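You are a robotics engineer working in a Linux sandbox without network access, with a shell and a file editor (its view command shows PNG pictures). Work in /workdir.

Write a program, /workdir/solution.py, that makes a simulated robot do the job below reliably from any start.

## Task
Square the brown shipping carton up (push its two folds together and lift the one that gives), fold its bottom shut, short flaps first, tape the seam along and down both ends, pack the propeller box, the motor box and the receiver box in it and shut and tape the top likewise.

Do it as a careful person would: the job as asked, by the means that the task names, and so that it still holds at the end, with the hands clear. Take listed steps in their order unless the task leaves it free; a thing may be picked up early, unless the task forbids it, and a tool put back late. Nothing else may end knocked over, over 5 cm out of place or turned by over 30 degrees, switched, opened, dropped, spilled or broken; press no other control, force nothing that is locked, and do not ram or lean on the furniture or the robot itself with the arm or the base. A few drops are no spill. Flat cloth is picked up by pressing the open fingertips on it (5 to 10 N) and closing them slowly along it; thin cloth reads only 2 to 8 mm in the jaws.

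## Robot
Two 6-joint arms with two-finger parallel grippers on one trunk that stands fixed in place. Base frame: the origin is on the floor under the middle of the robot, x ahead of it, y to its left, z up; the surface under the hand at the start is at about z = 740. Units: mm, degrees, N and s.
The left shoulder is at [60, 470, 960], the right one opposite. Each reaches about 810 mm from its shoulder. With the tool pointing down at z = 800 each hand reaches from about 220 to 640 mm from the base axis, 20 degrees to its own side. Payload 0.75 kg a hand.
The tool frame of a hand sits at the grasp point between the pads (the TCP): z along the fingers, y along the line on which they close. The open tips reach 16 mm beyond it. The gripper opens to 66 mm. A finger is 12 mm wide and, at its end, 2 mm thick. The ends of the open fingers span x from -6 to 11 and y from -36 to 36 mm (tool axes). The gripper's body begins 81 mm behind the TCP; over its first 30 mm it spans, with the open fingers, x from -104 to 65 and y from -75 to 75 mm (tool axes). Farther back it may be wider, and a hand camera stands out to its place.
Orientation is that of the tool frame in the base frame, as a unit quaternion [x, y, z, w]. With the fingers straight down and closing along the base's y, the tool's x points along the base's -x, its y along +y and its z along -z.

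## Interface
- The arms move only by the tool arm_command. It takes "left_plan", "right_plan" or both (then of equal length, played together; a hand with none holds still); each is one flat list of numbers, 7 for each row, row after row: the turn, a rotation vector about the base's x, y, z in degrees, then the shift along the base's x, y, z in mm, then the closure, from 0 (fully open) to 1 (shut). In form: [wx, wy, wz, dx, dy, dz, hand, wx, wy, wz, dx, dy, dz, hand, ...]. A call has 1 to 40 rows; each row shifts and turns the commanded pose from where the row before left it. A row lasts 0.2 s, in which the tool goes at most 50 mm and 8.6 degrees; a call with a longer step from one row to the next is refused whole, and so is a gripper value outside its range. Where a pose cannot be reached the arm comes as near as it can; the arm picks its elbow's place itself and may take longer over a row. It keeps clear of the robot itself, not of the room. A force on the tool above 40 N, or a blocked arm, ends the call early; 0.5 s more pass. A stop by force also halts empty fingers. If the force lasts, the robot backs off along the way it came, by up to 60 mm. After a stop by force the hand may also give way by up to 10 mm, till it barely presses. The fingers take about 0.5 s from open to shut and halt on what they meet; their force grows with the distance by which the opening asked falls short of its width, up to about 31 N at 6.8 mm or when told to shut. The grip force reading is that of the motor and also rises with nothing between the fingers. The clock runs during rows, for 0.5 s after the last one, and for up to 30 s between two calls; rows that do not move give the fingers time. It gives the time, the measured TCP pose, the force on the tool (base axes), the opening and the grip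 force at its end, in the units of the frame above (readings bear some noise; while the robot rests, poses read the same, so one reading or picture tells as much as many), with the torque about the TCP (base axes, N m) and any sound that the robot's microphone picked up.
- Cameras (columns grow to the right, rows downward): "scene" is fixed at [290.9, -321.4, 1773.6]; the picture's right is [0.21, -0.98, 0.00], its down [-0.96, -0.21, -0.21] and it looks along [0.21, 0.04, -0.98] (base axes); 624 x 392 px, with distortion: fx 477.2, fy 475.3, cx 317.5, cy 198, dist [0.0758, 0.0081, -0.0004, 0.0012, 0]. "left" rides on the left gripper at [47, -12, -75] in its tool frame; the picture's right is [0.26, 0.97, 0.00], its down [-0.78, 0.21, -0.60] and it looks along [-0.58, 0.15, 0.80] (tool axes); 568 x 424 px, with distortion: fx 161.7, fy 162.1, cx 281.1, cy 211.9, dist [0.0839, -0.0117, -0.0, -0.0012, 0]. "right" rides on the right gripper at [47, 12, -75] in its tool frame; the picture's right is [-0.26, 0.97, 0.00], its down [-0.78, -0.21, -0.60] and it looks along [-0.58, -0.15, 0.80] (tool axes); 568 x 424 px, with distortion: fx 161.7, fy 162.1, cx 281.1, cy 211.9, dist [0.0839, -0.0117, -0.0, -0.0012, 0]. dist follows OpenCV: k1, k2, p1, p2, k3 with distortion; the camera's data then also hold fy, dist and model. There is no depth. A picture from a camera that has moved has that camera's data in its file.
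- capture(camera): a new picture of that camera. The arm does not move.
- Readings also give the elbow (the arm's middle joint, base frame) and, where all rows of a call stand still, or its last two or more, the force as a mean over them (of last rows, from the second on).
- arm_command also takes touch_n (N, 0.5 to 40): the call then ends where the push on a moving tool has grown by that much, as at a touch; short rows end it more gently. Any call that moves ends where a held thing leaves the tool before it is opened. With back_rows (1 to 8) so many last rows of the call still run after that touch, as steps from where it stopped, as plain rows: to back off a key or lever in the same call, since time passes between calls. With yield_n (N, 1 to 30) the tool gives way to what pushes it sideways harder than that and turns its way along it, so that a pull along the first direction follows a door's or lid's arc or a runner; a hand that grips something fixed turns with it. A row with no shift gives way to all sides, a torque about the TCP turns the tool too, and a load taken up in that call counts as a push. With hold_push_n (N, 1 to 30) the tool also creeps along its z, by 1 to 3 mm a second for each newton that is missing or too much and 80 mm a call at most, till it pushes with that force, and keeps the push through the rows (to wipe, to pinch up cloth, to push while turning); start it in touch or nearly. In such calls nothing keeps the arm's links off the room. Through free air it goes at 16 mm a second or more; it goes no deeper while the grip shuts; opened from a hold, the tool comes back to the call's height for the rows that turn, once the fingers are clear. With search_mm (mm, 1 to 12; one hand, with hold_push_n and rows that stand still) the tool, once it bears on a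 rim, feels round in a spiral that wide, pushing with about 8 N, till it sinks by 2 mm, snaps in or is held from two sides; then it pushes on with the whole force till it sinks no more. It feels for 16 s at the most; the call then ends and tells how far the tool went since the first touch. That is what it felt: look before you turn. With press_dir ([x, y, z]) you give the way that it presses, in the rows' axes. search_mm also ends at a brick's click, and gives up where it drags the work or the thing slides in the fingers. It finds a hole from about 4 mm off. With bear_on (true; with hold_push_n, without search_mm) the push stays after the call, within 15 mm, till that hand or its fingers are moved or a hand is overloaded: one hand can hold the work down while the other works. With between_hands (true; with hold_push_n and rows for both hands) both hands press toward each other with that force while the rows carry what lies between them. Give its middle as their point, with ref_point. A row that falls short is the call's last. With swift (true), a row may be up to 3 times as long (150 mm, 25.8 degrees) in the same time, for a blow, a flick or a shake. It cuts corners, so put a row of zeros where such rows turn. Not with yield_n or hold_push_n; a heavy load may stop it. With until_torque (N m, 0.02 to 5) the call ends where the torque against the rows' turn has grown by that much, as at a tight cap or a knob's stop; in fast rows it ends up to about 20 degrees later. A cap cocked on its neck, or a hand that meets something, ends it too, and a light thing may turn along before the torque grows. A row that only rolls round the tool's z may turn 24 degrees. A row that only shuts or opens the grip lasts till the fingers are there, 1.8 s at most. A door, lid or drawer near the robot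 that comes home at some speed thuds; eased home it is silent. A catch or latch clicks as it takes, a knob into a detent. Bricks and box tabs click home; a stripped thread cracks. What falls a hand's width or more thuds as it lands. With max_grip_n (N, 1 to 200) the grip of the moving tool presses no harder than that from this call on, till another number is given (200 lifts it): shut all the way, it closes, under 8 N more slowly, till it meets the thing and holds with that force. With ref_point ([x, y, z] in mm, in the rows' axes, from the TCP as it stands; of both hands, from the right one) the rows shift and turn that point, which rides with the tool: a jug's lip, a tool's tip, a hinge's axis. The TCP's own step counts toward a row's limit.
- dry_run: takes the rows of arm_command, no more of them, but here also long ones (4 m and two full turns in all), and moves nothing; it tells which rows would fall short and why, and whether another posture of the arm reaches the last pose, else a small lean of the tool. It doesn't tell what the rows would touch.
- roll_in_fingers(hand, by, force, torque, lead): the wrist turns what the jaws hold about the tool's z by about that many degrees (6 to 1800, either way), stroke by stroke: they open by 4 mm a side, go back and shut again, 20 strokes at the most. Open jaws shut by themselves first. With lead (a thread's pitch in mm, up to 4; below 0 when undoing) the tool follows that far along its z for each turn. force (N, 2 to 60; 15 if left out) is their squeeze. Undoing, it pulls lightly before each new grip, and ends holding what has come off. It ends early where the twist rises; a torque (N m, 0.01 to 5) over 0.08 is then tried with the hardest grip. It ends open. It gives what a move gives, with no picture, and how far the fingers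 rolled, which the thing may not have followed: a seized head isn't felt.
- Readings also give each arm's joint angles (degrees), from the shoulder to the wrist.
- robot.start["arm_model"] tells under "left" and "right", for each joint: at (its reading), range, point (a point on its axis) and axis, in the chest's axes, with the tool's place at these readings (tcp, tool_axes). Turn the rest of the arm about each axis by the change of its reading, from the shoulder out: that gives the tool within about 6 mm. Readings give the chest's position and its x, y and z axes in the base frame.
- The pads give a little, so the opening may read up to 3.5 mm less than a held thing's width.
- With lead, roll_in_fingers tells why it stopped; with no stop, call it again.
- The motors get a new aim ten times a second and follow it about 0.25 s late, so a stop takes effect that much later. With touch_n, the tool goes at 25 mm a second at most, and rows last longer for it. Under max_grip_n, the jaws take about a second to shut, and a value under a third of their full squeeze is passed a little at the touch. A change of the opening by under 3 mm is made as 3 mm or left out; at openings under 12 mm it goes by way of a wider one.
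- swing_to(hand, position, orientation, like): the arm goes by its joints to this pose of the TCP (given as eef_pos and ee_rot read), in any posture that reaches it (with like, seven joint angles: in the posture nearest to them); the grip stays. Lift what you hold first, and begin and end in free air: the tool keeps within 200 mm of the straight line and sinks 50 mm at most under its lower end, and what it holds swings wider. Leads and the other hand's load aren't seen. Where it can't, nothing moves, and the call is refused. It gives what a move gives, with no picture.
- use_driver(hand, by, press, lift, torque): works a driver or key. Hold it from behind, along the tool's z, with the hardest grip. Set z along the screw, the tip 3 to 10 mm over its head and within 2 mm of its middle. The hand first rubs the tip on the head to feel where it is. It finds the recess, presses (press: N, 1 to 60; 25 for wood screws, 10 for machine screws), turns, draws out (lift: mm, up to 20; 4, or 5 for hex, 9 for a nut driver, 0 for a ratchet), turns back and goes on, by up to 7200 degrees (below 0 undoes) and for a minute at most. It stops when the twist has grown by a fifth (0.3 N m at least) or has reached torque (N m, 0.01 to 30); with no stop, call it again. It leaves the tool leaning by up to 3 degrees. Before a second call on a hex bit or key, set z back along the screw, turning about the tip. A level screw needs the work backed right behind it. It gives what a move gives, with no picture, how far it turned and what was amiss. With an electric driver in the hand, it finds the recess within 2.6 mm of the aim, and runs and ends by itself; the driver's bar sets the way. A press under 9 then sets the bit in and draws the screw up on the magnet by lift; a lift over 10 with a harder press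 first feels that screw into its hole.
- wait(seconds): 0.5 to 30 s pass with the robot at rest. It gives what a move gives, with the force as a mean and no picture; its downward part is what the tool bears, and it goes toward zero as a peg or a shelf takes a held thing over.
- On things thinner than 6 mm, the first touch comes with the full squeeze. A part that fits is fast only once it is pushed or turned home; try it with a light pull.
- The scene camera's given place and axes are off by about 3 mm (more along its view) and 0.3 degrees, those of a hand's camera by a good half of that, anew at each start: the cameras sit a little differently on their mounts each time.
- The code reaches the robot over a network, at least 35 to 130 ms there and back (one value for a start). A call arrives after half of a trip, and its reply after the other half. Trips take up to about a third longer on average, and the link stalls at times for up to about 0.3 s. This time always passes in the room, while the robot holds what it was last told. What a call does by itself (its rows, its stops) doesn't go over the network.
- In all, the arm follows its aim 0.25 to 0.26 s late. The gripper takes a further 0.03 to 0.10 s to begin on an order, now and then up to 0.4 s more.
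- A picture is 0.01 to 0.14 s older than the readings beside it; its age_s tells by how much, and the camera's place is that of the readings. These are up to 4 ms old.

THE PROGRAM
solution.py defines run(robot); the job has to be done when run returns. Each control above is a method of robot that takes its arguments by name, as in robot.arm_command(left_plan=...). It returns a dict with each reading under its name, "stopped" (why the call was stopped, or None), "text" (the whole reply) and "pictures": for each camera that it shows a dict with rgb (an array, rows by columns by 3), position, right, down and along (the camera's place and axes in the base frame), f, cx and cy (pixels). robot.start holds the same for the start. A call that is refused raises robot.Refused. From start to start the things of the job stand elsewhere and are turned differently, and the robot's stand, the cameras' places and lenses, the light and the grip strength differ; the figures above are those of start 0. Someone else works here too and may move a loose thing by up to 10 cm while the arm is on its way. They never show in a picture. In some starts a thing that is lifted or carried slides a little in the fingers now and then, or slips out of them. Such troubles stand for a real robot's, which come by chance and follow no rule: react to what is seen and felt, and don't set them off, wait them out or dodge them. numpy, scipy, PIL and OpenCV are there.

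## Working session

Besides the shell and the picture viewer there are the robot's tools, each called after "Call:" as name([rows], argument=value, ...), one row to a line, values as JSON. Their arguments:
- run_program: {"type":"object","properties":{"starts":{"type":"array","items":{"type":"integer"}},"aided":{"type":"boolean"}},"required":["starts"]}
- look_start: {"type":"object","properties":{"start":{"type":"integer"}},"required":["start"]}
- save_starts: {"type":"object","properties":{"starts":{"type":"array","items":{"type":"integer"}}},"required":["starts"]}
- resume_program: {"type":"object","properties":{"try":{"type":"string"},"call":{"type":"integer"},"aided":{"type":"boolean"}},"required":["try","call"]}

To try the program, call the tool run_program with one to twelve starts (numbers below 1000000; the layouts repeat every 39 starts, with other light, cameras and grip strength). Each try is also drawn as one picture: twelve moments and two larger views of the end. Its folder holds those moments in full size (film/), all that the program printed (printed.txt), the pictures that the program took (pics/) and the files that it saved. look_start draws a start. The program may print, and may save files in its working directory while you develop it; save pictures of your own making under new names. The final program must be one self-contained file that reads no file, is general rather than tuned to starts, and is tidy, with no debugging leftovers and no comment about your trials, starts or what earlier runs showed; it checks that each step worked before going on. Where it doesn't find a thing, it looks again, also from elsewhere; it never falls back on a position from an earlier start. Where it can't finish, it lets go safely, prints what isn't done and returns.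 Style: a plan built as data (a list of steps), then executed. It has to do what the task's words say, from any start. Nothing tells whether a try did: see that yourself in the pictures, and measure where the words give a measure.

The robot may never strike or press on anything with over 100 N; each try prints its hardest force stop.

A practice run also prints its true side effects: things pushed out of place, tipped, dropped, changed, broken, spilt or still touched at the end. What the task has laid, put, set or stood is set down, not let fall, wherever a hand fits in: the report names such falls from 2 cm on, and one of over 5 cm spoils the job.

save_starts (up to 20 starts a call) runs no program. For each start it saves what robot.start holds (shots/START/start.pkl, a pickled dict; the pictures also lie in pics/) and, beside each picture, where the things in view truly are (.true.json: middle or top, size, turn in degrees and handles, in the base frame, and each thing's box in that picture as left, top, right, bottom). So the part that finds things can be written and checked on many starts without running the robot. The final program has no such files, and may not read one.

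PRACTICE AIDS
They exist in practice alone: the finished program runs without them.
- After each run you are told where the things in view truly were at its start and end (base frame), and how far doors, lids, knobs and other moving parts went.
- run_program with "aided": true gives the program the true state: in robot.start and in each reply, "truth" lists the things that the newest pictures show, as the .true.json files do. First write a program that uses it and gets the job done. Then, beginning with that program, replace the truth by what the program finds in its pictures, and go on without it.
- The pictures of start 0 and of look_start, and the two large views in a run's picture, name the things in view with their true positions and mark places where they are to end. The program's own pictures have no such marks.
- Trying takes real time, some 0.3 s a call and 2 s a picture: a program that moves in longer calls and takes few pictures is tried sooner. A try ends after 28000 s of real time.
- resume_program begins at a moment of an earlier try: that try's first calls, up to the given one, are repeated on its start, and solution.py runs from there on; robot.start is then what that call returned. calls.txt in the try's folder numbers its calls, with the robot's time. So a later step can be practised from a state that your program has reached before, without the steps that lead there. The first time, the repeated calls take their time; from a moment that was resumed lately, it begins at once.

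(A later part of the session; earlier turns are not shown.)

```bash
cd /workdir; ls; ls dev; wc -l dev/core.py dev/eye.py dev/job.py; cat solution.py; cat dev/drop.py
```

```text
dev
pics
runs
shots
solution.py
start0
v
L
S
TE.py
TL
TS.py
V
__pycache__
boxset.py
build.py
core.py
core_085.py
crop.py
drop.py
eye.py
eye_080.py
eye_082.py
eye_100.py
eye_101.py
fric.py
geo.py
gun.py
head.txt
job.py
job_066.py
job_067.py
job_069.py
job_075.py
job_080.py
job_082.py
job_083.py
job_085.py
job_090.py
job_100.py
job_101.py
lay.py
lib.py
mo.py
mont.py
ortho.py
pics.py
plan.py
rig.py
sol_dev.py
solution_088.py
solution_101.py
tp.py
   290 dev/core.py
   635 dev/eye.py
  1209 dev/job.py
  2134 total
import sys; sys.path.insert(0,'/workdir/dev')
from drop import *
import glob,os
def run(robot): play(robot,99,0,state=os.path.relpath(glob.glob('/workdir/runs/100_start55/7_*.pkl')[0],'/workdir/runs'),before=[drops([('out',.2),('back',.7),('out',.5),('back',.4),('out',.8)])])
import sys; sys.path.insert(0,'/workdir/dev')
from rig import *
import job as J
def gt(job):
    job.robot.truth={}
    for c in ('scene','right'): job.robot.capture(camera=c)
    g=job.robot.truth.get('red tape gun',{}); return [g.get(k) for k in ('centre','yaw','tilt')]
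def drops(cases):
    def hook(job):
        job.tilt,job.way_back=0,None; body=job.body
        for leg,t in cases:
            print('@@@@',leg,t)
            job.take_gun(); across=heading(job.carton[2]+90); arm=body['right']
            if leg=='out':
                p,R,*_=job.roller_at(-160,-43,88); a,b=arm.aim,arm.solve(p+130*across+40*Z,R,None)
            elif leg=='back':
                p,R,*_=job.roller_at(160,50,50); a,b=arm.solve(p+130*across+20*Z,R,None),arm.solve(*job.way_back[1][0],None)
            if leg in('out','back'): job.travel(right=forward('right',a+t*(b-a)))
            else:
                p,R=arm.goal; job.travel(right=(p+A(t[0]),turn(A(t[1]))@R))
            with suppress(Trouble):
                for g in (.70,.66,.62,.5): body.move(right=(None,None,g),hold=2)
            with suppress(Trouble): body.move(right=(None,None,1),hold=4)
            print('@@ fell',gt(job))
            for _ in range(3):
                try: job.recover(); break
                except Trouble as e: print('@@ trouble',e)
            print('@@ then',gt(job),job.gun_home)
            if not job.tidy(): job.tidy_up(); print('@@ again',gt(job))
    return hook
```

```bash
cd /workdir; cat dev/head.txt; cat dev/core.py
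```

```text
"""Square a flat carton up, shut and tape its bottom, pack three boxes in it, and shut and tape its top.

The work is the list PLAN at the end of this file. Units are mm, degrees and N, in the robot's base frame.
"""
import math
import re
from collections import namedtuple
from contextlib import suppress
from itertools import chain, product

import cv2
import numpy as np
from scipy.optimize import least_squares
from scipy.spatial.transform import Rotation

A = np.array
X, Y, Z = np.eye(3)
norm = np.linalg.norm
TABLE = 740.0
HANDS = ("left", "right")


class Trouble(Exception):
    """A step did not work."""


# ---------------------------------------------------------------- geometry

def unit(v):
    return A(v, float) / norm(v)


def level(v):
    return unit(v * A([1, 1, 0]))


def cs(deg):
    return math.cos(math.radians(deg)), math.sin(math.radians(deg))


def wrap(deg, period=360):
    return (deg + period / 2) % period - period / 2


def turn(vector):
    return Rotation.from_rotvec(np.radians(vector)).as_matrix()


def rotvec(R):
    return np.degrees(Rotation.from_matrix(R).as_rotvec())


def heading(deg):
    return A([*cs(deg), 0])


def bearing(v):
    return math.degrees(math.atan2(v[1], v[0]))


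def at(p, z):
    return A([p[0], p[1], z], float)


def tool(z, y):
    """Tool axes with the fingers along z, closing as nearly as possible along y."""
    z = unit(z)
    y = unit(y - z * (y @ z))
    return np.column_stack([np.cross(y, z), y, z])


def lowest(R, width=66):
    """How far the fingertips reach below the grasp point."""
    return -min(R[2] @ [x, y * (width / 2 + 3), 16] for x in (-3, 10) for y in (-1, 1))


def leaning(toward, lean, y):
    """Tool axes that point down, the tips swung by lean toward a level direction."""
    k, s = cs(lean)
    return tool(s * toward - k * Z, y)


# ---------------------------------------------------------------- arms

SHOULDER = {"left": A([60, 470, 960.0]), "right": A([60, -470, 960.0])}
UPPER_ARM, FOREARM, HAND, TIP, SPAN = A([59.5, 0, 300]), 300.0, 199.8, 16.0, 66.0
LIMITS = A([[-175, -104, 2, -175, -105, -175], [175, 70, 178, 175, 126, 175]])
FRICTION = A([0.12, 0.58, 0.47, 0.22, 0.25, 0.18])
SAG = A([0, 0.7, 0.5, 0, 0, 0])
COMPLIANCE = A([0.8, 0.22, 0.26, 1.2, 0.4, 1.2])
NO_PUSH = np.zeros(3)


def forward(hand, q):
    upper = turn(Z * q[0]) @ turn(Y * q[1])
    fore = upper @ turn(Y * q[2])
    R = fore @ turn(Z * q[3]) @ turn(Y * q[4]) @ turn(Z * q[5])
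    return SHOULDER[hand] + upper @ UPPER_ARM + FOREARM * fore[:, 2] + HAND * R[:, 2], R


def inverse(hand, p, R, near=None):
    """Joint angles for a pose (wrist bent down, or nearest to near); None if out of reach."""
    w = p - HAND * R[:, 2] - SHOULDER[hand]
    d, up = norm(w), norm(UPPER_ARM)
    if not 100 < d < up + FOREARM - 1:
        return None
    crank = math.atan2(UPPER_ARM[0], UPPER_ARM[2])
    pitch = math.atan2(norm(w[:2]), w[2]) - math.acos((up ** 2 + d * d - FOREARM ** 2) / (2 * up * d))
    elbow = math.pi - math.acos((up ** 2 + FOREARM ** 2 - d * d) / (2 * up * FOREARM))
    arm = np.degrees([math.atan2(w[1], w[0]), pitch - crank, elbow + crank])
    M = (turn(Z * arm[0]) @ turn(Y * (arm[1] + arm[2]))).T @ R
    wrist = np.degrees([math.atan2(M[1, 2], M[0, 2]), math.acos(np.clip(M[2, 2], -1, 1)),
                        math.atan2(M[2, 1], -M[2, 0])])
    flipped = wrap(wrist * [1, -1, 1] + [180, 0, 180])
    if near is not None and abs(wrap(flipped - near[3:])).sum() < abs(wrap(wrist - near[3:])).sum():
        wrist = flipped
    return np.r_[arm, wrist]


def give(hand, q, forces):
    """By how many degrees the joints give when the hand exerts forces, each at a point in tool axes."""
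    forces = [(point, force) for point, force in forces if force.any()]
    if not forces:
        return np.zeros(6)
    poses = [forward(hand, q + step) for step in np.eye(7, 6)]
    work = A([sum((p + R @ point) @ force for point, force in forces) for p, R in poses])
    return COMPLIANCE * (work[:6] - work[6]) / math.radians(1000)


def ease(hand, p, R):
    """Degrees by which a pose keeps clear of the joint limits and of a straight wrist."""
    q = inverse(hand, p, R)
    if q is None:
        return -99
    return min(*(q - LIMITS[0]), *(LIMITS[1] - q), q[2] - 40, 168 - q[2], q[4] - 8, 160 - abs(q[3]))


class Arm:
    """One arm: its readings, and the rows that lead it to a pose despite sag and joint friction."""
    astray, point, weight, bent = False, NO_PUSH, (NO_PUSH, NO_PUSH), np.zeros(6)  #D

    def __init__(self, hand, reply):
        self.hand, self.offset = hand, np.zeros(6)
        self.read(reply)
        self.sag, self.side, self.bent = SAG.copy(), np.zeros(6), np.zeros(6)
        self.grip, self.push, self.point, self.weight = 0.0, NO_PUSH, NO_PUSH, (NO_PUSH, NO_PUSH)
        self.astray = False  # whether a row has fallen short, so that the commanded pose is in doubt
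        self.command = forward(hand, self.q - SAG)
        self.aim, self.goal = self.q, (self.p, self.R)

    def read(self, reply):
        hand = self.hand
        self.width, self.force = reply[hand + "_width"], A(reply[hand + "_wrist_force"])
        joints = A(reply[hand + "_joint angles"])[[0, 1, 3, 4, 5, 6]]
        if hand == "left":
            joints = joints * [-1, 1, 1, -1, 1, -1]
        q = inverse(hand, A(reply[hand + "_eef_pos"]), Rotation.from_quat(reply[hand + "_ee_rot"]).as_matrix(), joints)
        self.q = (joints if q is None else q) + self.offset
        self.p, self.R = forward(hand, self.q)

    def correct(self, by):
        """Take into account that the joints truly stand by this much beyond their readings."""
        self.offset, self.q, self.aim = self.offset + by, self.q + by, self.aim + by
        self.goal = self.p, self.R = forward(self.hand, self.q)

    def solve(self, p, R, near):
        q = inverse(self.hand, p, R, near)
        if q is None or (q < LIMITS[0]).any() or (q > LIMITS[1]).any():
            raise Trouble(f"the {self.hand} hand cannot reach {p.round()}")
        return q

    def line(self, q0, p, R, steps):
        """Joint angles along the straight way from q0 to a pose."""
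        p0, R0 = forward(self.hand, q0)
        way = [q0]
        for t in np.arange(1, steps + 1) / steps:
            way.append(self.solve(p0 + t * (p - p0), turn(t * rotvec(R @ R0.T)) @ R0, way[-1]))
            if abs(way[-1] - way[-2]).max() > 60:
                raise Trouble(f"the {self.hand} wrist would whip round near {p.round()}")
        return way[1:]

    def row(self, q, grip, push):
        bent = give(self.hand, q, [(self.point, push), self.weight])
        loaded = q + bent
        self.side = np.clip(self.side + (loaded - self.aim - self.bent) / 0.08, -1, 1)
        self.aim, self.bent, self.grip, self.push = q, bent, grip, push
        (p0, R0), (p, R) = self.command, forward(self.hand, loaded - self.offset - self.sag + FRICTION * self.side)
        step = np.r_[rotvec(R @ R0.T), p - p0]
        step /= max(1, norm(step[:3]) / 8.5, norm(step[3:]) / 49)
        self.command = p0 + step[3:], turn(step[:3]) @ R0
        return [*step, grip]

    def learn(self):
        """After a move through free air: take what is left of the error for sag."""
        if self.astray:
            self.command = forward(self.hand, self.q + self.bent - self.offset - self.sag + FRICTION * self.side)
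            self.aim, self.astray = self.q, False
        gain = 0.5 if norm(self.p - self.goal[0]) < 6 else 0.85
        self.sag = np.clip(self.sag + gain * wrap(self.q - self.aim) * (abs(self.side) > 0.9), SAG - 1.5, SAG + 1.5)
        if abs(self.q[4]) < 15:
            self.sag[[3, 5]] = 0
        self.aim = self.q

    def halt(self):
        self.command, self.goal = forward(self.hand, self.q - self.offset), (self.p, self.R)
        self.aim, self.side, self.bent, self.push = self.q, np.zeros(6), np.zeros(6), NO_PUSH


class Body:
    """Both arms. A waypoint is (position, axes, closure, force to exert); None keeps what the one before had."""

    def __init__(self, robot):
        self.robot = robot
        self.arms = {hand: Arm(hand, robot.start) for hand in HANDS}
        self.heard = []

    def __getitem__(self, hand):
        return self.arms[hand]

    def rows(self, plans, speed, by_joints):
        count = max(map(len, plans.values()))
        state = {hand: (self[hand].aim, *self[hand].goal, self[hand].grip, self[hand].push) for hand in plans}
        ways = {hand: [] for hand in plans}
        for i in range(count):
            targets, steps = {}, 1
            for hand, plan in plans.items():
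                q0, *old = state[hand]
                new = (*plan[min(i, len(plan) - 1)], None, None, None)
                p, R, grip, push = targets[hand] = [o if n is None else n for o, n in zip(old, new)]
                poses = [forward(hand, q0), (p, R)]
                steps = max(steps, math.ceil(norm(push - old[3]) / 5))
                if by_joints:
                    poses = [forward(hand, q) for q in np.linspace(q0, self[hand].solve(p, R, None), 9)]
                for (p0, R0), (p1, R1) in zip(poses, poses[1:]):
                    need = max(norm(p1 - p0) / speed, norm(rotvec(R1 @ R0.T)) / min(6.5, 1.5 + speed / 4))
                    steps = max(steps, math.ceil(need * (len(poses) - 1) - 1e-3))
            for hand, (p, R, grip, push) in targets.items():
                arm, (q0, *_, push0) = self[hand], state[hand]
                way = np.linspace(q0, arm.solve(p, R, None), steps + 1)[1:] if by_joints else arm.line(q0, p, R, steps)
                ways[hand] += [(q, grip, f) for q, f in zip(way, np.linspace(push0, push, steps + 1)[1:])]
                state[hand] = way[-1], p, R, grip, push
        for hand in plans:
            self[hand].goal = state[hand][1:3]
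        return {hand: [self[hand].row(*step) for step in way] for hand, way in ways.items()}

    def move(self, speed=36, hold=0, by_joints=False, free=False, **plans):
        """Play waypoints at speed mm a row."""
        rows = self.rows({h: p if isinstance(p, list) else [p] for h, p in plans.items()}, speed, by_joints)
        for hand in rows:
            rows[hand] += [[0] * 6 + [self[hand].grip]] * hold
        reply, lost = self.play(rows)
        for hand, arm in self.arms.items():
            arm.read(reply)
            if reply["stopped"] or (lost and hand in rows):
                arm.halt()
                arm.astray = not reply["stopped"]
            elif free and hand in rows:
                arm.learn()
        self.log(reply, plans)  #D
        if reply["stopped"] or lost:
            raise Trouble(reply["stopped"] or "the way is out of reach")

    def play(self, rows):
        """Send rows, going on after one that falls a little short. Returns the last reply and whether the way is lost."""
        done, missed, self.heard = 0, 0, []
        while True:
            reply = self.robot.arm_command(
                **{hand + "_plan": [float(v) for row in part[done:done + 40] for v in row] for hand, part in rows.items()})
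            self.heard += str(reply.get("heard") or "").replace(",", " ").split()
            short = re.findall(r"(left|right) hand out of reach\D*(\d+).*?short by ([\d.]+) mm and ([\d.]+)", reply["text"])
            for hand, _, mm, degrees in short:
                print('    SHORT', hand, _, mm, degrees, [v for k, v in reply.items() if 'reach' in k])  #D
                self[hand].astray, missed = True, missed + float(mm) + 3 * float(degrees) + 1
            done += int(short[0][1]) if short else 40
            if reply["stopped"] or missed > 45 or done >= max(map(len, rows.values())):
                return reply, missed > 45

    def log(self, reply, plans): pass  #D
#D
    def go(self, within=2.5, **how):
        """Move through free air and make up for what is left of the error."""
        self.move(free=True, **how)
        for _ in range(2):
            off = {h: (None,) for h in HANDS if h in how and self.lag(h) > within}
            if off:
                self.move(speed=3, free=True, **off)

    def lag(self, *hands):
        """How far the worst of these hands is from where it was sent."""
        return max(norm(self[hand].p - self[hand].goal[0]) for hand in hands)

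    def shift(self, hand, by, grip=None, push=None):
        """The waypoint that lies by a step from the hand's last one."""
        return self[hand].goal[0] + by, None, grip, push
```

```bash
cd /workdir; sed -n 1,420p dev/job.py
```

```text
from eye import *  #D
# ---------------------------------------------------------------- poses and ways

SIDE = {"left": 1, "right": -1}
AWAY = {hand: (A([240, 440 * SIDE[hand], 1050.0]), leaning(X, 10, Y)) for hand in HANDS}
BOX_LOOKOUTS = [(290, 190), (400, 220), (270, 90), (300, 330)]
GUN_LOOKOUTS = [(290, -570), (330, -400), (330, -700)]
CARTON_LOOKOUTS = [(270, -230), (380, -330)]
INSIDE_LOOKOUTS = [(340, 40), (300, 25)]


def lookout(x, y):
    """A pose from which a hand's camera looks down on the table."""
    return A([x, y, 1000.0]), leaning(X, -20, Y), 0


def survey_poses(hand, middle, gaze, count=5):
    """Poses on the hand's own side that show it the flat carton, with the wrist set as differently as may be."""
    rng, options = np.random.default_rng(0), []
    while len(options) < 40:
        p = rng.uniform([250, 140, 900], [390, 240, 990]) * [1, SIDE[hand], 1] + max(middle[1], -230) * Y
        toward = turn(Z * rng.uniform(-60, 60)) @ level(middle - SHOULDER[hand])
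        R = leaning(toward, rng.uniform(0, 55), turn(Z * rng.uniform(-100, 100)) @ np.cross(Z, toward))
        if R @ gaze @ unit(middle - p) > 0.87 and ease(hand, p, R) > 12:
            options.append((inverse(hand, p, R), p, R))
    chosen = options[:1]
    while len(chosen) < count:
        chosen.append(max(options, key=lambda o: min(norm((o[0] - c[0]) * [2, 2, 2, 1, 2, 0.7]) for c in chosen)))
    return [pose[1:] for pose in sorted(chosen, key=lambda c: c[0][5])]


def pressing(spot, yaw, lean, width=SPAN):
    """Pose in which both fingertips stand on a spot, leaning toward a bearing."""
    R = leaning(heading(yaw), lean, heading(yaw + 90))
    return at(spot - TIP * R[:, 2], spot[2] + lowest(R, width)), R, 1 - width / SPAN


def reaching(hand, spot, width=SPAN, yaw=None):
    """The pose for pressing on a spot that leans away from the shoulder no more than the reach asks."""
    yaw = bearing(spot - SHOULDER[hand]) if yaw is None else yaw
    return max((pressing(spot, yaw, lean, width) for lean in range(0, 65, 5)), key=lambda pose: min(ease(hand, *pose[:2]), 12))


# Where along the carton the hands pinch its long bottom flaps, how far from the crease, and how they are fanned there.
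BACK_AT, FRONT_AT, PINCH, BACK_FAN, FRONT_FAN = 175, 88, 78, 4, 28


def flap_grip(hinge, axes, outward, bend, fan, reach):
    """Pose for pinching a long bottom flap; outward is +1 for the back one and -1 for the front one."""
    u, n, h = axes.T
    k, s = cs(bend)
    along, normal = -k * n + outward * s * h, s * n + outward * k * h
    k, s = cs(fan)
    return hinge + reach * along, tool(-k * along - outward * s * u, -normal)


HAND_BODY = A([block((-28, 28), (-69, 69), (-81, -60)), block((-35, 35), (-78, 78), (-105, -81)),
               block((-104, -30), (-22, 22), (-145, -100)), block((35, 65), (-27, 27), (-100, -65)),
               block((-32, 32), (-35, 35), (-215, -105))])
FINGERS = A([block((-8, 12), (-42, 42), (-20, 16)), block((-22, 22), (-60, 60), (-60, -20))])
HAND_SKIN = skin(HAND_BODY)


def room(hand, p, R, solids):
    """How well a pose keeps clear of the arm's limits and the hand's body of the solids; below 0 it won't do."""
    worth = ease(hand, p, R)
    if worth < 0:
        return worth
    return min(worth, distance(p + HAND_SKIN @ R.T, np.concatenate([solids, FURNITURE])) - 6)


def limb(hand, q, load):
    """The solids of a forearm and its hand with what it holds."""
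    p, R = forward(hand, q)
    forearm = A([block((-30, 30), (-30, 30), (-FOREARM, 0))])
    return np.concatenate([placed(np.concatenate([HAND_BODY, FINGERS, *load]), p, R),
                           placed(forearm, p - HAND * R[:, 2], turn(Z * q[0]) @ turn(Y * (q[1] + q[2])))])


def whole_arm(hand, q, load):
    upper_arm = A([block((-30, 90), (-55, 55), (0, 340))])
    return np.concatenate([limb(hand, q, load), placed(upper_arm, SHOULDER[hand], turn(Z * q[0]) @ turn(Y * q[1]))])


def resting_pose(hand, eye):
    """A pose out of the way, swung outward as far as it takes for the arm not to hide the work from a camera at eye."""
    sights = A(list(product(range(220, 621, 40), range(-300, 301, 40), (TABLE, TABLE + 130, TABLE + 260)))) - eye
    options = []
    for swing, stretch in product((0, 40, 70, 100, 130), (0, 130)):
        (p, R), about = AWAY[hand], turn(SIDE[hand] * swing * Z)
        pose = SHOULDER[hand] + about @ (p + stretch * X - SHOULDER[hand]), about @ R
        hidden = (entry(whole_arm(hand, inverse(hand, *pose), []), eye, sights) < 1).mean()
        options.append((hidden + (swing + stretch) / 5000, pose))
    return min(options, key=lambda option: option[0])[1]


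def route(hand, start, end, load, solids):
    """Joint angles to pass through so that the arm gets from start to end clear of the solids."""
    index, weights, _ = rim(limb(hand, start, load), 30)

    def gap(q):
        return distance(np.einsum("ni,nij->nj", weights, limb(hand, q, load)[index]), solids)

    def clear(a, b, need=30):
        count = int(abs((b - a) * [1, 1, 1, 0.6, 0.6, 0.3]).max() / 2.5) + 2
        for q in rng.permutation(np.linspace(a, b, count)):
            if gap(q) < min(need, *(0.8 * g + norm((q - e)[:5]) / 3 for e, g in ends)):
                return False
        return True

    rng, ends = np.random.default_rng(0), [(q, gap(q)) for q in (start, end)]
    if clear(start, end):
        return [end]
    for need, spread in product((30, 12), np.linspace(0.3, 2.5, 300)):
        vias = np.linspace(start, end, 4)[1:3] + spread * (rng.normal(size=(2, 6)) * 7 + rng.normal(size=6) * 10 - [0, 12, 0, 0, 0, 0])
        way = [start, *vias, end]
        if all(q[4] > 15 and ease(hand, *forward(hand, q)) > 0 for q in vias) and all(clear(a, b, need) for a, b in zip(way, way[1:])):
            return way[1:]
    raise Trouble(f"the {hand} hand finds no free way")


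def wall_lookouts(hand, mount, spot, outward, solids):
    """Poses, the best first, in which a hand's camera sees a spot on a wall above its fingers."""
    place, axes = mount
    options = []
    for swing, rise, reach, roll in product((0, -25, 25, -50, 50), (20, 35, 50), (140, 190), range(0, 360, 30)):
        back = -slant(bearing(-outward) + swing, 90 - rise)
        R = turn(roll * back) @ tool(-back, Z) @ tool(axes @ [0, -0.5, 1], Y).T
        eye = spot + reach * back
        p = eye - R @ place
        if ease(hand, p, R) > 10 and entry(solids, eye, A([spot + 4 * outward - 20 * Z - eye]))[0] > 1:
            free = distance(skin(limb(hand, inverse(hand, p, R), []), 30), solids)
            if free > 15:
                options.append((min(free, 30) + 15 * back @ outward, p, R))
    return [option[1:] for option in sorted(options, key=lambda option: -option[0])]


def slant(yaw, lean):
    k, s = cs(lean)
    return s * heading(yaw) - k * Z


GUN_GRIP = A([-53, -18, -6.0])
GUN_TOOL = tool(slant(0, 50), -Y)
GUN = A([block((-154, -24), (-29, -5), (-18, 18)), block((-18, 93), (-48, 63), (-29, 25)), block((93, 154), (-63, -15), (-29, 25))])


def gun_way(place, spin):
    """Over the gun, at its handle, and up with it; the hand is turned by spin about the handle."""
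    p, axes = at(place, GUN_HEIGHT - 7) + turn(Z * place[2]) @ [GUN_GRIP[0] + 1, -17, 0], turn(Z * (place[2] + spin))
    return [(p + axes @ [ahead, 0, up], axes @ tool(slant(0, lean), -Y)) for ahead, up, lean in (
        (-20, 90, 35), (0, 0, 35), (5, 50, 35), (20, 100, 42), (60, 200, 54))]


def easy_gun_way(place):
    """The way to the gun with the least spin that keeps the forearm's roll within its range, or None."""
    for spin in range(0, 27, 3):
        way = gun_way(place, spin)
        if all(ease("right", *pose) > 5 and inverse("right", *pose)[3] > 0 for pose in way):
            return way
    return None


def handy_gun_place(place):
    """The nearest place at which the gun can be taken up with ease."""
    steps = sorted(A(list(product(range(-160, 161, 20), range(-160, 161, 20), range(-90, 91, 6)))), key=lambda step: apart(step, 0 * step))
    doubts = (10, 10, -6), (10, -10, 6)
    return next((goal for goal in place + steps if goal[0] > 380 and all(easy_gun_way(goal + doubt) for doubt in doubts)), place)


def handle_grip(place, lean):
    """Pose for holding the gun's handle from above."""
    axes = turn(Z * place[2])
    return at(place, GUN_HEIGHT - 5) + axes @ [-62, -17, 0], axes @ tool(slant(0, lean), Y)


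def tail_way(place, face, jaws, steps, along=-130):
    """Poses for holding the gun by the tail of its handle, each step being how far ahead, how far up, and the lean; face is -1 if overturned."""
    axes = turn(Z * place[2])
    tail = at(place, GUN_HEIGHT - 8) + axes @ [along, -17 * face, 0]
    return [(tail + axes @ [ahead, 0, up], axes @ tool(slant(0, lean), jaws * face * Y)) for ahead, up, lean in steps]


def hoists(place, face, jaws):
    """Ways to take the gun by its tail and raise it till it hangs."""
    for along, lean, ahead, last in product((-130, -105), (0, -15, 15, -30, 30, -45), (100, 200, 0), (0, -25, 25)):
        steps = [(-lean / 2, 80, lean), (0, 0, lean), (ahead / 6, 160, (lean + last) / 2), (ahead, 325, last)]
        yield tail_way(place, face, jaws, steps, along)


# The hanging gun is swung ahead, its head set on the table, and its tail drawn back and down.
LAY_DOWN = [(110, 325, 0), (190, 300, 50), (185, 275, 50), (120, 246, 48), (72, 205, 42), (32, 150, 35), (6, 84, 28), (0, 7, 20), (-20, 90, 20)]
HANGING = A([block((-130, 130), (-85, 85), (20, 300))])


def gun_pose(roller, travel, pitch, grip=GUN_GRIP, hand=GUN_TOOL):
    k, s = cs(pitch)
    axes = np.column_stack([-k * travel - s * Z, k * Z - s * travel, np.cross(Z, travel)])
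    return roller + axes @ (grip - ROLLER), axes @ hand


# The roller's way over the carton: along the seam, above the top, the gun's pitch, the push along and the push up.
START_WALL = [(-135, -43, 88, 6, 0), (-135, -26, 84, 6, 0), (-135, -8, 76, 5, 0), (-133, 6, 68, 2.5, 0),
              (-116, 14, 61, 1.5, 0), (-106, 9, 60, 2, -5), (-94, 9, 60, 3, -8.5), (-90, 9, 60, 0, -3)]
SEAM = [(-80, 9, 52, 3, -8), (-50, 9, 42, 3, -7.5), (-15, 9, 38, 3, -7.5), (20, 9, 36, 3, -7.5), (52, 9, 34, 3, -7.5),
        (80, 9, 31, 3, -6.5), (95, 10, 29, 2.5, -5), (106, 11, 27, 2, -2)]
CORNER = [(124, 9, 25, 0, -2), (137, 0, 23, -1, -1), (130, -10, 22, -5.5, -1)]
WIDE_CORNER = [(150, -2, 23, 0, 0), (147, -14, 22, 0, -1), (130, -14, 22, -5.5, -1)]
END_WALL = [(127, -24, 22, -7, -1), (127, -38, 22, -7, -1)]
CUT = [(129, -37, 34, -7, 0), (134, -37, 45, -7, 0), (138, -37, 56, -7, 0), (143, -37, 68, -6, 0)]


def wall_grips(place, height, roll, push=0, gap=0):
    """Both hands' open fingertips on the long walls, rolled about the line between them."""
    across, grips = heading(place[2] + 90), {}
    for hand, side in SIDE.items():
        inward = side * across
        R = turn(roll * across) @ tool(inward, np.cross(inward, Z)) @ turn(-9 * cs(roll)[0] * Y)
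        grips[hand] = at(place, height) - (SHORT / 2 + BOARD + gap) * inward - R @ [3.5, 0, TIP], R, 0, push * inward
    return grips


def box_grip(foot, yaw, size, lean, along):
    """Pose for holding a box whose underside's middle is at foot; the camera is on the side away from yaw."""
    axes = turn(Z * yaw)
    return foot + axes @ [along, 0, size[2] - 8], axes @ tool(slant(0, lean), Y)


def drags(hand, size, place):
    """Ways to draw a box toward the left shoulder, by its end or from behind: first and last pose, closure, pull, merit."""
    foot = at(place, TABLE)
    home, out = bearing(SHOULDER["left"] - foot), level(foot - SHOULDER[hand])
    for yaw, lean in product((place[2], place[2] + 180), (20, 30, 40, 45, 50)):
        p, R = box_grip(foot, yaw, size, lean, 22 - size[0] / 2)
        for swing, length in product((0, 25, 50), (60, 110)):
            pull = length * heading(home + swing)
            yield (p, R), (p + pull, R), 0, pull, 3
        R, end = (leaning(out, angle, np.cross(Z, out)) for angle in (lean, lean - 18))
        normal = heading(yaw + 90)
        beyond, pull = size[1] / 2 + 15 + 8 * (R[:, 2] @ normal) / -R[2, 2], -85 * normal
        for along in (-34, -17, 0, 17, 34):
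            tips = foot + along * heading(yaw) + beyond * normal + (size[2] - 8) * Z
            yield (tips - R @ [3.5, 0, TIP], R), (tips + pull - 6 * Z - end @ [3.5, 0, TIP], end), 0.9, pull, -abs(along) / 10


# The boxes go across the middle of the carton, two below and one on top, so that the short flaps can swing past them.
# For each: the hand's lean and how far from the box's middle it holds, then the box's way (along, across, up).
PACKING = {"receiver box": ((14, 31), [(-10, -20, 205), (-25, -24, 50), (-25, -24, 7)]),
           "propeller box": ((25, 46), [(12, 0, 205), (33, 3, 60), (33, 7, 12), (24.5, 7, 8)]),
           "motor box": ((15, 20), [(4, -10, 205), (4, -10, 65), (4, -10, 41)])}
PLAIN_GRIPS = [(10, 0), (0, 0), (20, 0), (30, 0), (30, -20), (40, -24)]


def apart(a, b, period=360):
    """How far two places differ, a degree counting as 2 mm."""
    return math.hypot(*(a[:2] - b[:2]), 2 * wrap(a[2] - b[2], period))


def together(stages):
    return {hand: [stage[hand] for stage in stages] for hand in HANDS}


# Where both hands reach the carton for each kind of work, and how that place moves with each mm the table stands farther off.
STATIONS = {"flat": ((431, 35, -88), (1, 0)), "short flaps": ((352, 30, -131), (0.5, 0.6)), "seam": ((370, -100, 160), (0.8, 0)),
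            "turning": ((400, -30, 180), (0.3, 0)), "packing": ((380, 0, 180), (0.6, 0))}
NUDGE = 42
CARTON_DOUBT = (20, 20, 8, 10, 8, 8, 8, 8)


# ---------------------------------------------------------------- the job

class Job:
    """What is known of the scene, the steps of the work and their checks."""

    def __init__(self, robot):
        self.robot, self.body = robot, Body(robot)
        self.eyes = Eyes(robot, self.body)
        self.rest = {hand: resting_pose(hand, A(robot.start["pictures"]["scene"]["position"])) for hand in HANDS}
        self.flat = self.carton = self.gun = self.leaflet = None  # where the things were last seen
        self.boxes, self.parked = {}, set()
        self.loads = {hand: [] for hand in HANDS}  # the solids that each hand carries, in its axes
        self.held = self.put = self.gun_home = self.way_back = self.edges = self.top = None
        self.upright = self.stroked = self.handled = False
        self.tilt = 0  # of the gun: 90 while it stands on edge, 180 while it lies overturned
        self.ahead, self.nudged, self.drift, self.slip = 0, 0, 0, np.zeros(6)

    def station(self, name):
        place, drift = STATIONS[name]
        place = place + self.ahead * A([*drift, 0])
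        if self.carton is not None:
            place[2] = self.carton[2] + wrap(place[2] - self.carton[2])
        return place

    def rim_middle(self):
        return at(self.carton, TABLE + 2 * HINGE_LONG + (0 if self.upright else FLAP))

    def fixtures(self):
        return FURNITURE if self.leaflet is None else np.concatenate([FURNITURE, leaflet(self.leaflet)])

    def obstacles(self, but=None):
        parts = [self.fixtures()]
        if self.flat is not None:
            parts.append(blank(self.flat) if self.carton is None else standing(self.carton, self.upright))
        parts += [lying(BOXES[name].size, place) for name, place in self.boxes.items() if name != but]
        if self.gun is not None and not self.loads["right"]:
            parts.append(placed(GUN, at(self.gun, GUN_HEIGHT + 20 * cs(self.tilt)[1]), turn(Z * self.gun[2]) @ turn(X * self.tilt)))
        return np.concatenate(parts)

    def travel(self, within=9, **goals):
        """Take the hands to far poses, one after the other, round whatever is in the way."""
        body = self.body
        for hand, (p, R, *rest) in goals.items():
            other = HANDS[hand == "left"]
            solids = np.concatenate([self.obstacles(), limb(other, body[other].q, self.loads[other])])
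            way = route(hand, body[hand].aim, body[hand].solve(p, R, None), self.loads[hand], solids)
            body.go(**{hand: [(*forward(hand, q), *rest[:1]) for q in way]}, by_joints=True, within=within)

    def arms(self, view):
        """The solids of the arms that may stand in a camera's way."""
        return np.concatenate([whole_arm(hand, arm.q, self.loads[hand]) for hand, arm in self.body.arms.items()
                               if norm(arm.p - view.place) > 120])

    def glimpse(self, least):
        """The carton as the scene camera shows it past the arms; None if it doesn't fit or less than this share is in sight."""
        view = self.eyes.look()
        arms = self.arms(view)
        in_sight = (entry(arms, view.place, skin(standing(self.carton, self.upright), 40) - view.place) > 1).mean()
        fit = match_carton(view, self.carton, CARTON_DOUBT, self.upright, arms)
        print('    glimpse', fit.values[:4] - self.carton[:4], round(fit.share, 2), round(in_sight, 2))  #D
        return fit.values if fit.share > 0.5 and in_sight > least else None

    def approach(self, within=9, **goals):
        """Take the hands to the carton, and make sure that it is still there when they arrive."""
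        place = self.carton
        self.travel(within, **goals)
        seen = self.glimpse(0)
        if seen is None or apart(seen, place) > 14:
            self.withdraw(*goals)
            if apart(self.see_carton(), place) > 12:
                raise Trouble("the carton has been moved")
            self.travel(within, **goals)

    def withdraw(self, *hands):
        """Take hands out of the way and out of the scene camera's view."""
        self.travel(**{hand: self.rest[hand] for hand in hands if not self.resting(hand)}, within=99)

    def resting(self, hand):
        return norm(self.body[hand].p - self.rest[hand][0]) < 40

    def recover(self):
        """After trouble: ease off, get clear, set down whatever is still held, and fetch the gun if it has fallen."""
        body = self.body
        for hand in HANDS:
            arm = body[hand]
            if arm.width < 12:
                self.unload(hand)
            if self.resting(hand):
                continue
            grip = None if self.loads[hand] else max(0, 1 - (arm.width + 22) / SPAN)
            ways = [(arm.p, arm.R, grip, NO_PUSH)], [(arm.p + 50 * Z - 25 * arm.R[:, 2],)], [(arm.p + 50 * Z,)]
            for way in ways:
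                with suppress(Trouble):
                    body.move(**{hand: way}, speed=12, hold=2)
                    if way is not ways[0]:
                        break
        if self.loads["left"]:
            self.set_down()
        if self.loads["right"]:
            self.return_gun()
        self.withdraw(*HANDS)
        if self.handled:
            self.tidy_up()
            self.withdraw("right")

    def unload(self, hand):
        self.loads[hand], self.body[hand].weight, self.body[hand].point = [], (NO_PUSH, NO_PUSH), NO_PUSH

    # ------------------------------------------------------------ looking

    def views(self, first, hand, places):
        """Pictures to search in, each taken only if the ones before didn't do: from where a hand is, then from elsewhere."""
        if first:
            yield self.eyes.look(first)
        self.withdraw(*(h for h in HANDS if not self.loads[h] and not self.body[h].push.any()))
        yield self.eyes.look()
        for place in places:
            try:
                self.travel(**{hand: lookout(*place)}, within=99)
            except Trouble:
                continue
            yield self.eyes.look(hand)

    def see_blank(self):
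        for view in self.views(None, "right", CARTON_LOOKOUTS):
            place = find_blank(view)
            print('   blank', place, self.robot.truth.get('c', {}).get('centre'), self.robot.truth.get('c', {}).get('yaw'))  #D
            if place is not None:
                self.flat = place
                return place
        raise Trouble("the flat carton is not in sight")

    def see_carton(self, spread=CARTON_DOUBT):
        for view in self.views(None, "right", CARTON_LOOKOUTS):
            fit = find_carton(view, self.carton, spread, self.upright, self.arms(view))
            print('   carton', fit.values, round(fit.share, 2))  #D
            if fit.share > 0.5:
                self.carton = fit.values
                return fit.values
        raise Trouble("the carton does not stand as it should")

    def see_box(self, name, hand, *first):
        for view in chain(first, self.views(hand, "left", BOX_LOOKOUTS)):
            place = find_box(BOXES[name], view, self.boxes.get(name), self.fixtures())
            print('   box', name, place, [self.robot.truth.get(name, {}).get(k) for k in ('centre', 'yaw')])  #D
            if place is not None:
                self.boxes[name] = place
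                return place
        raise Trouble(f"the {name} is not in sight")

    def sight_gun(self, views):
```

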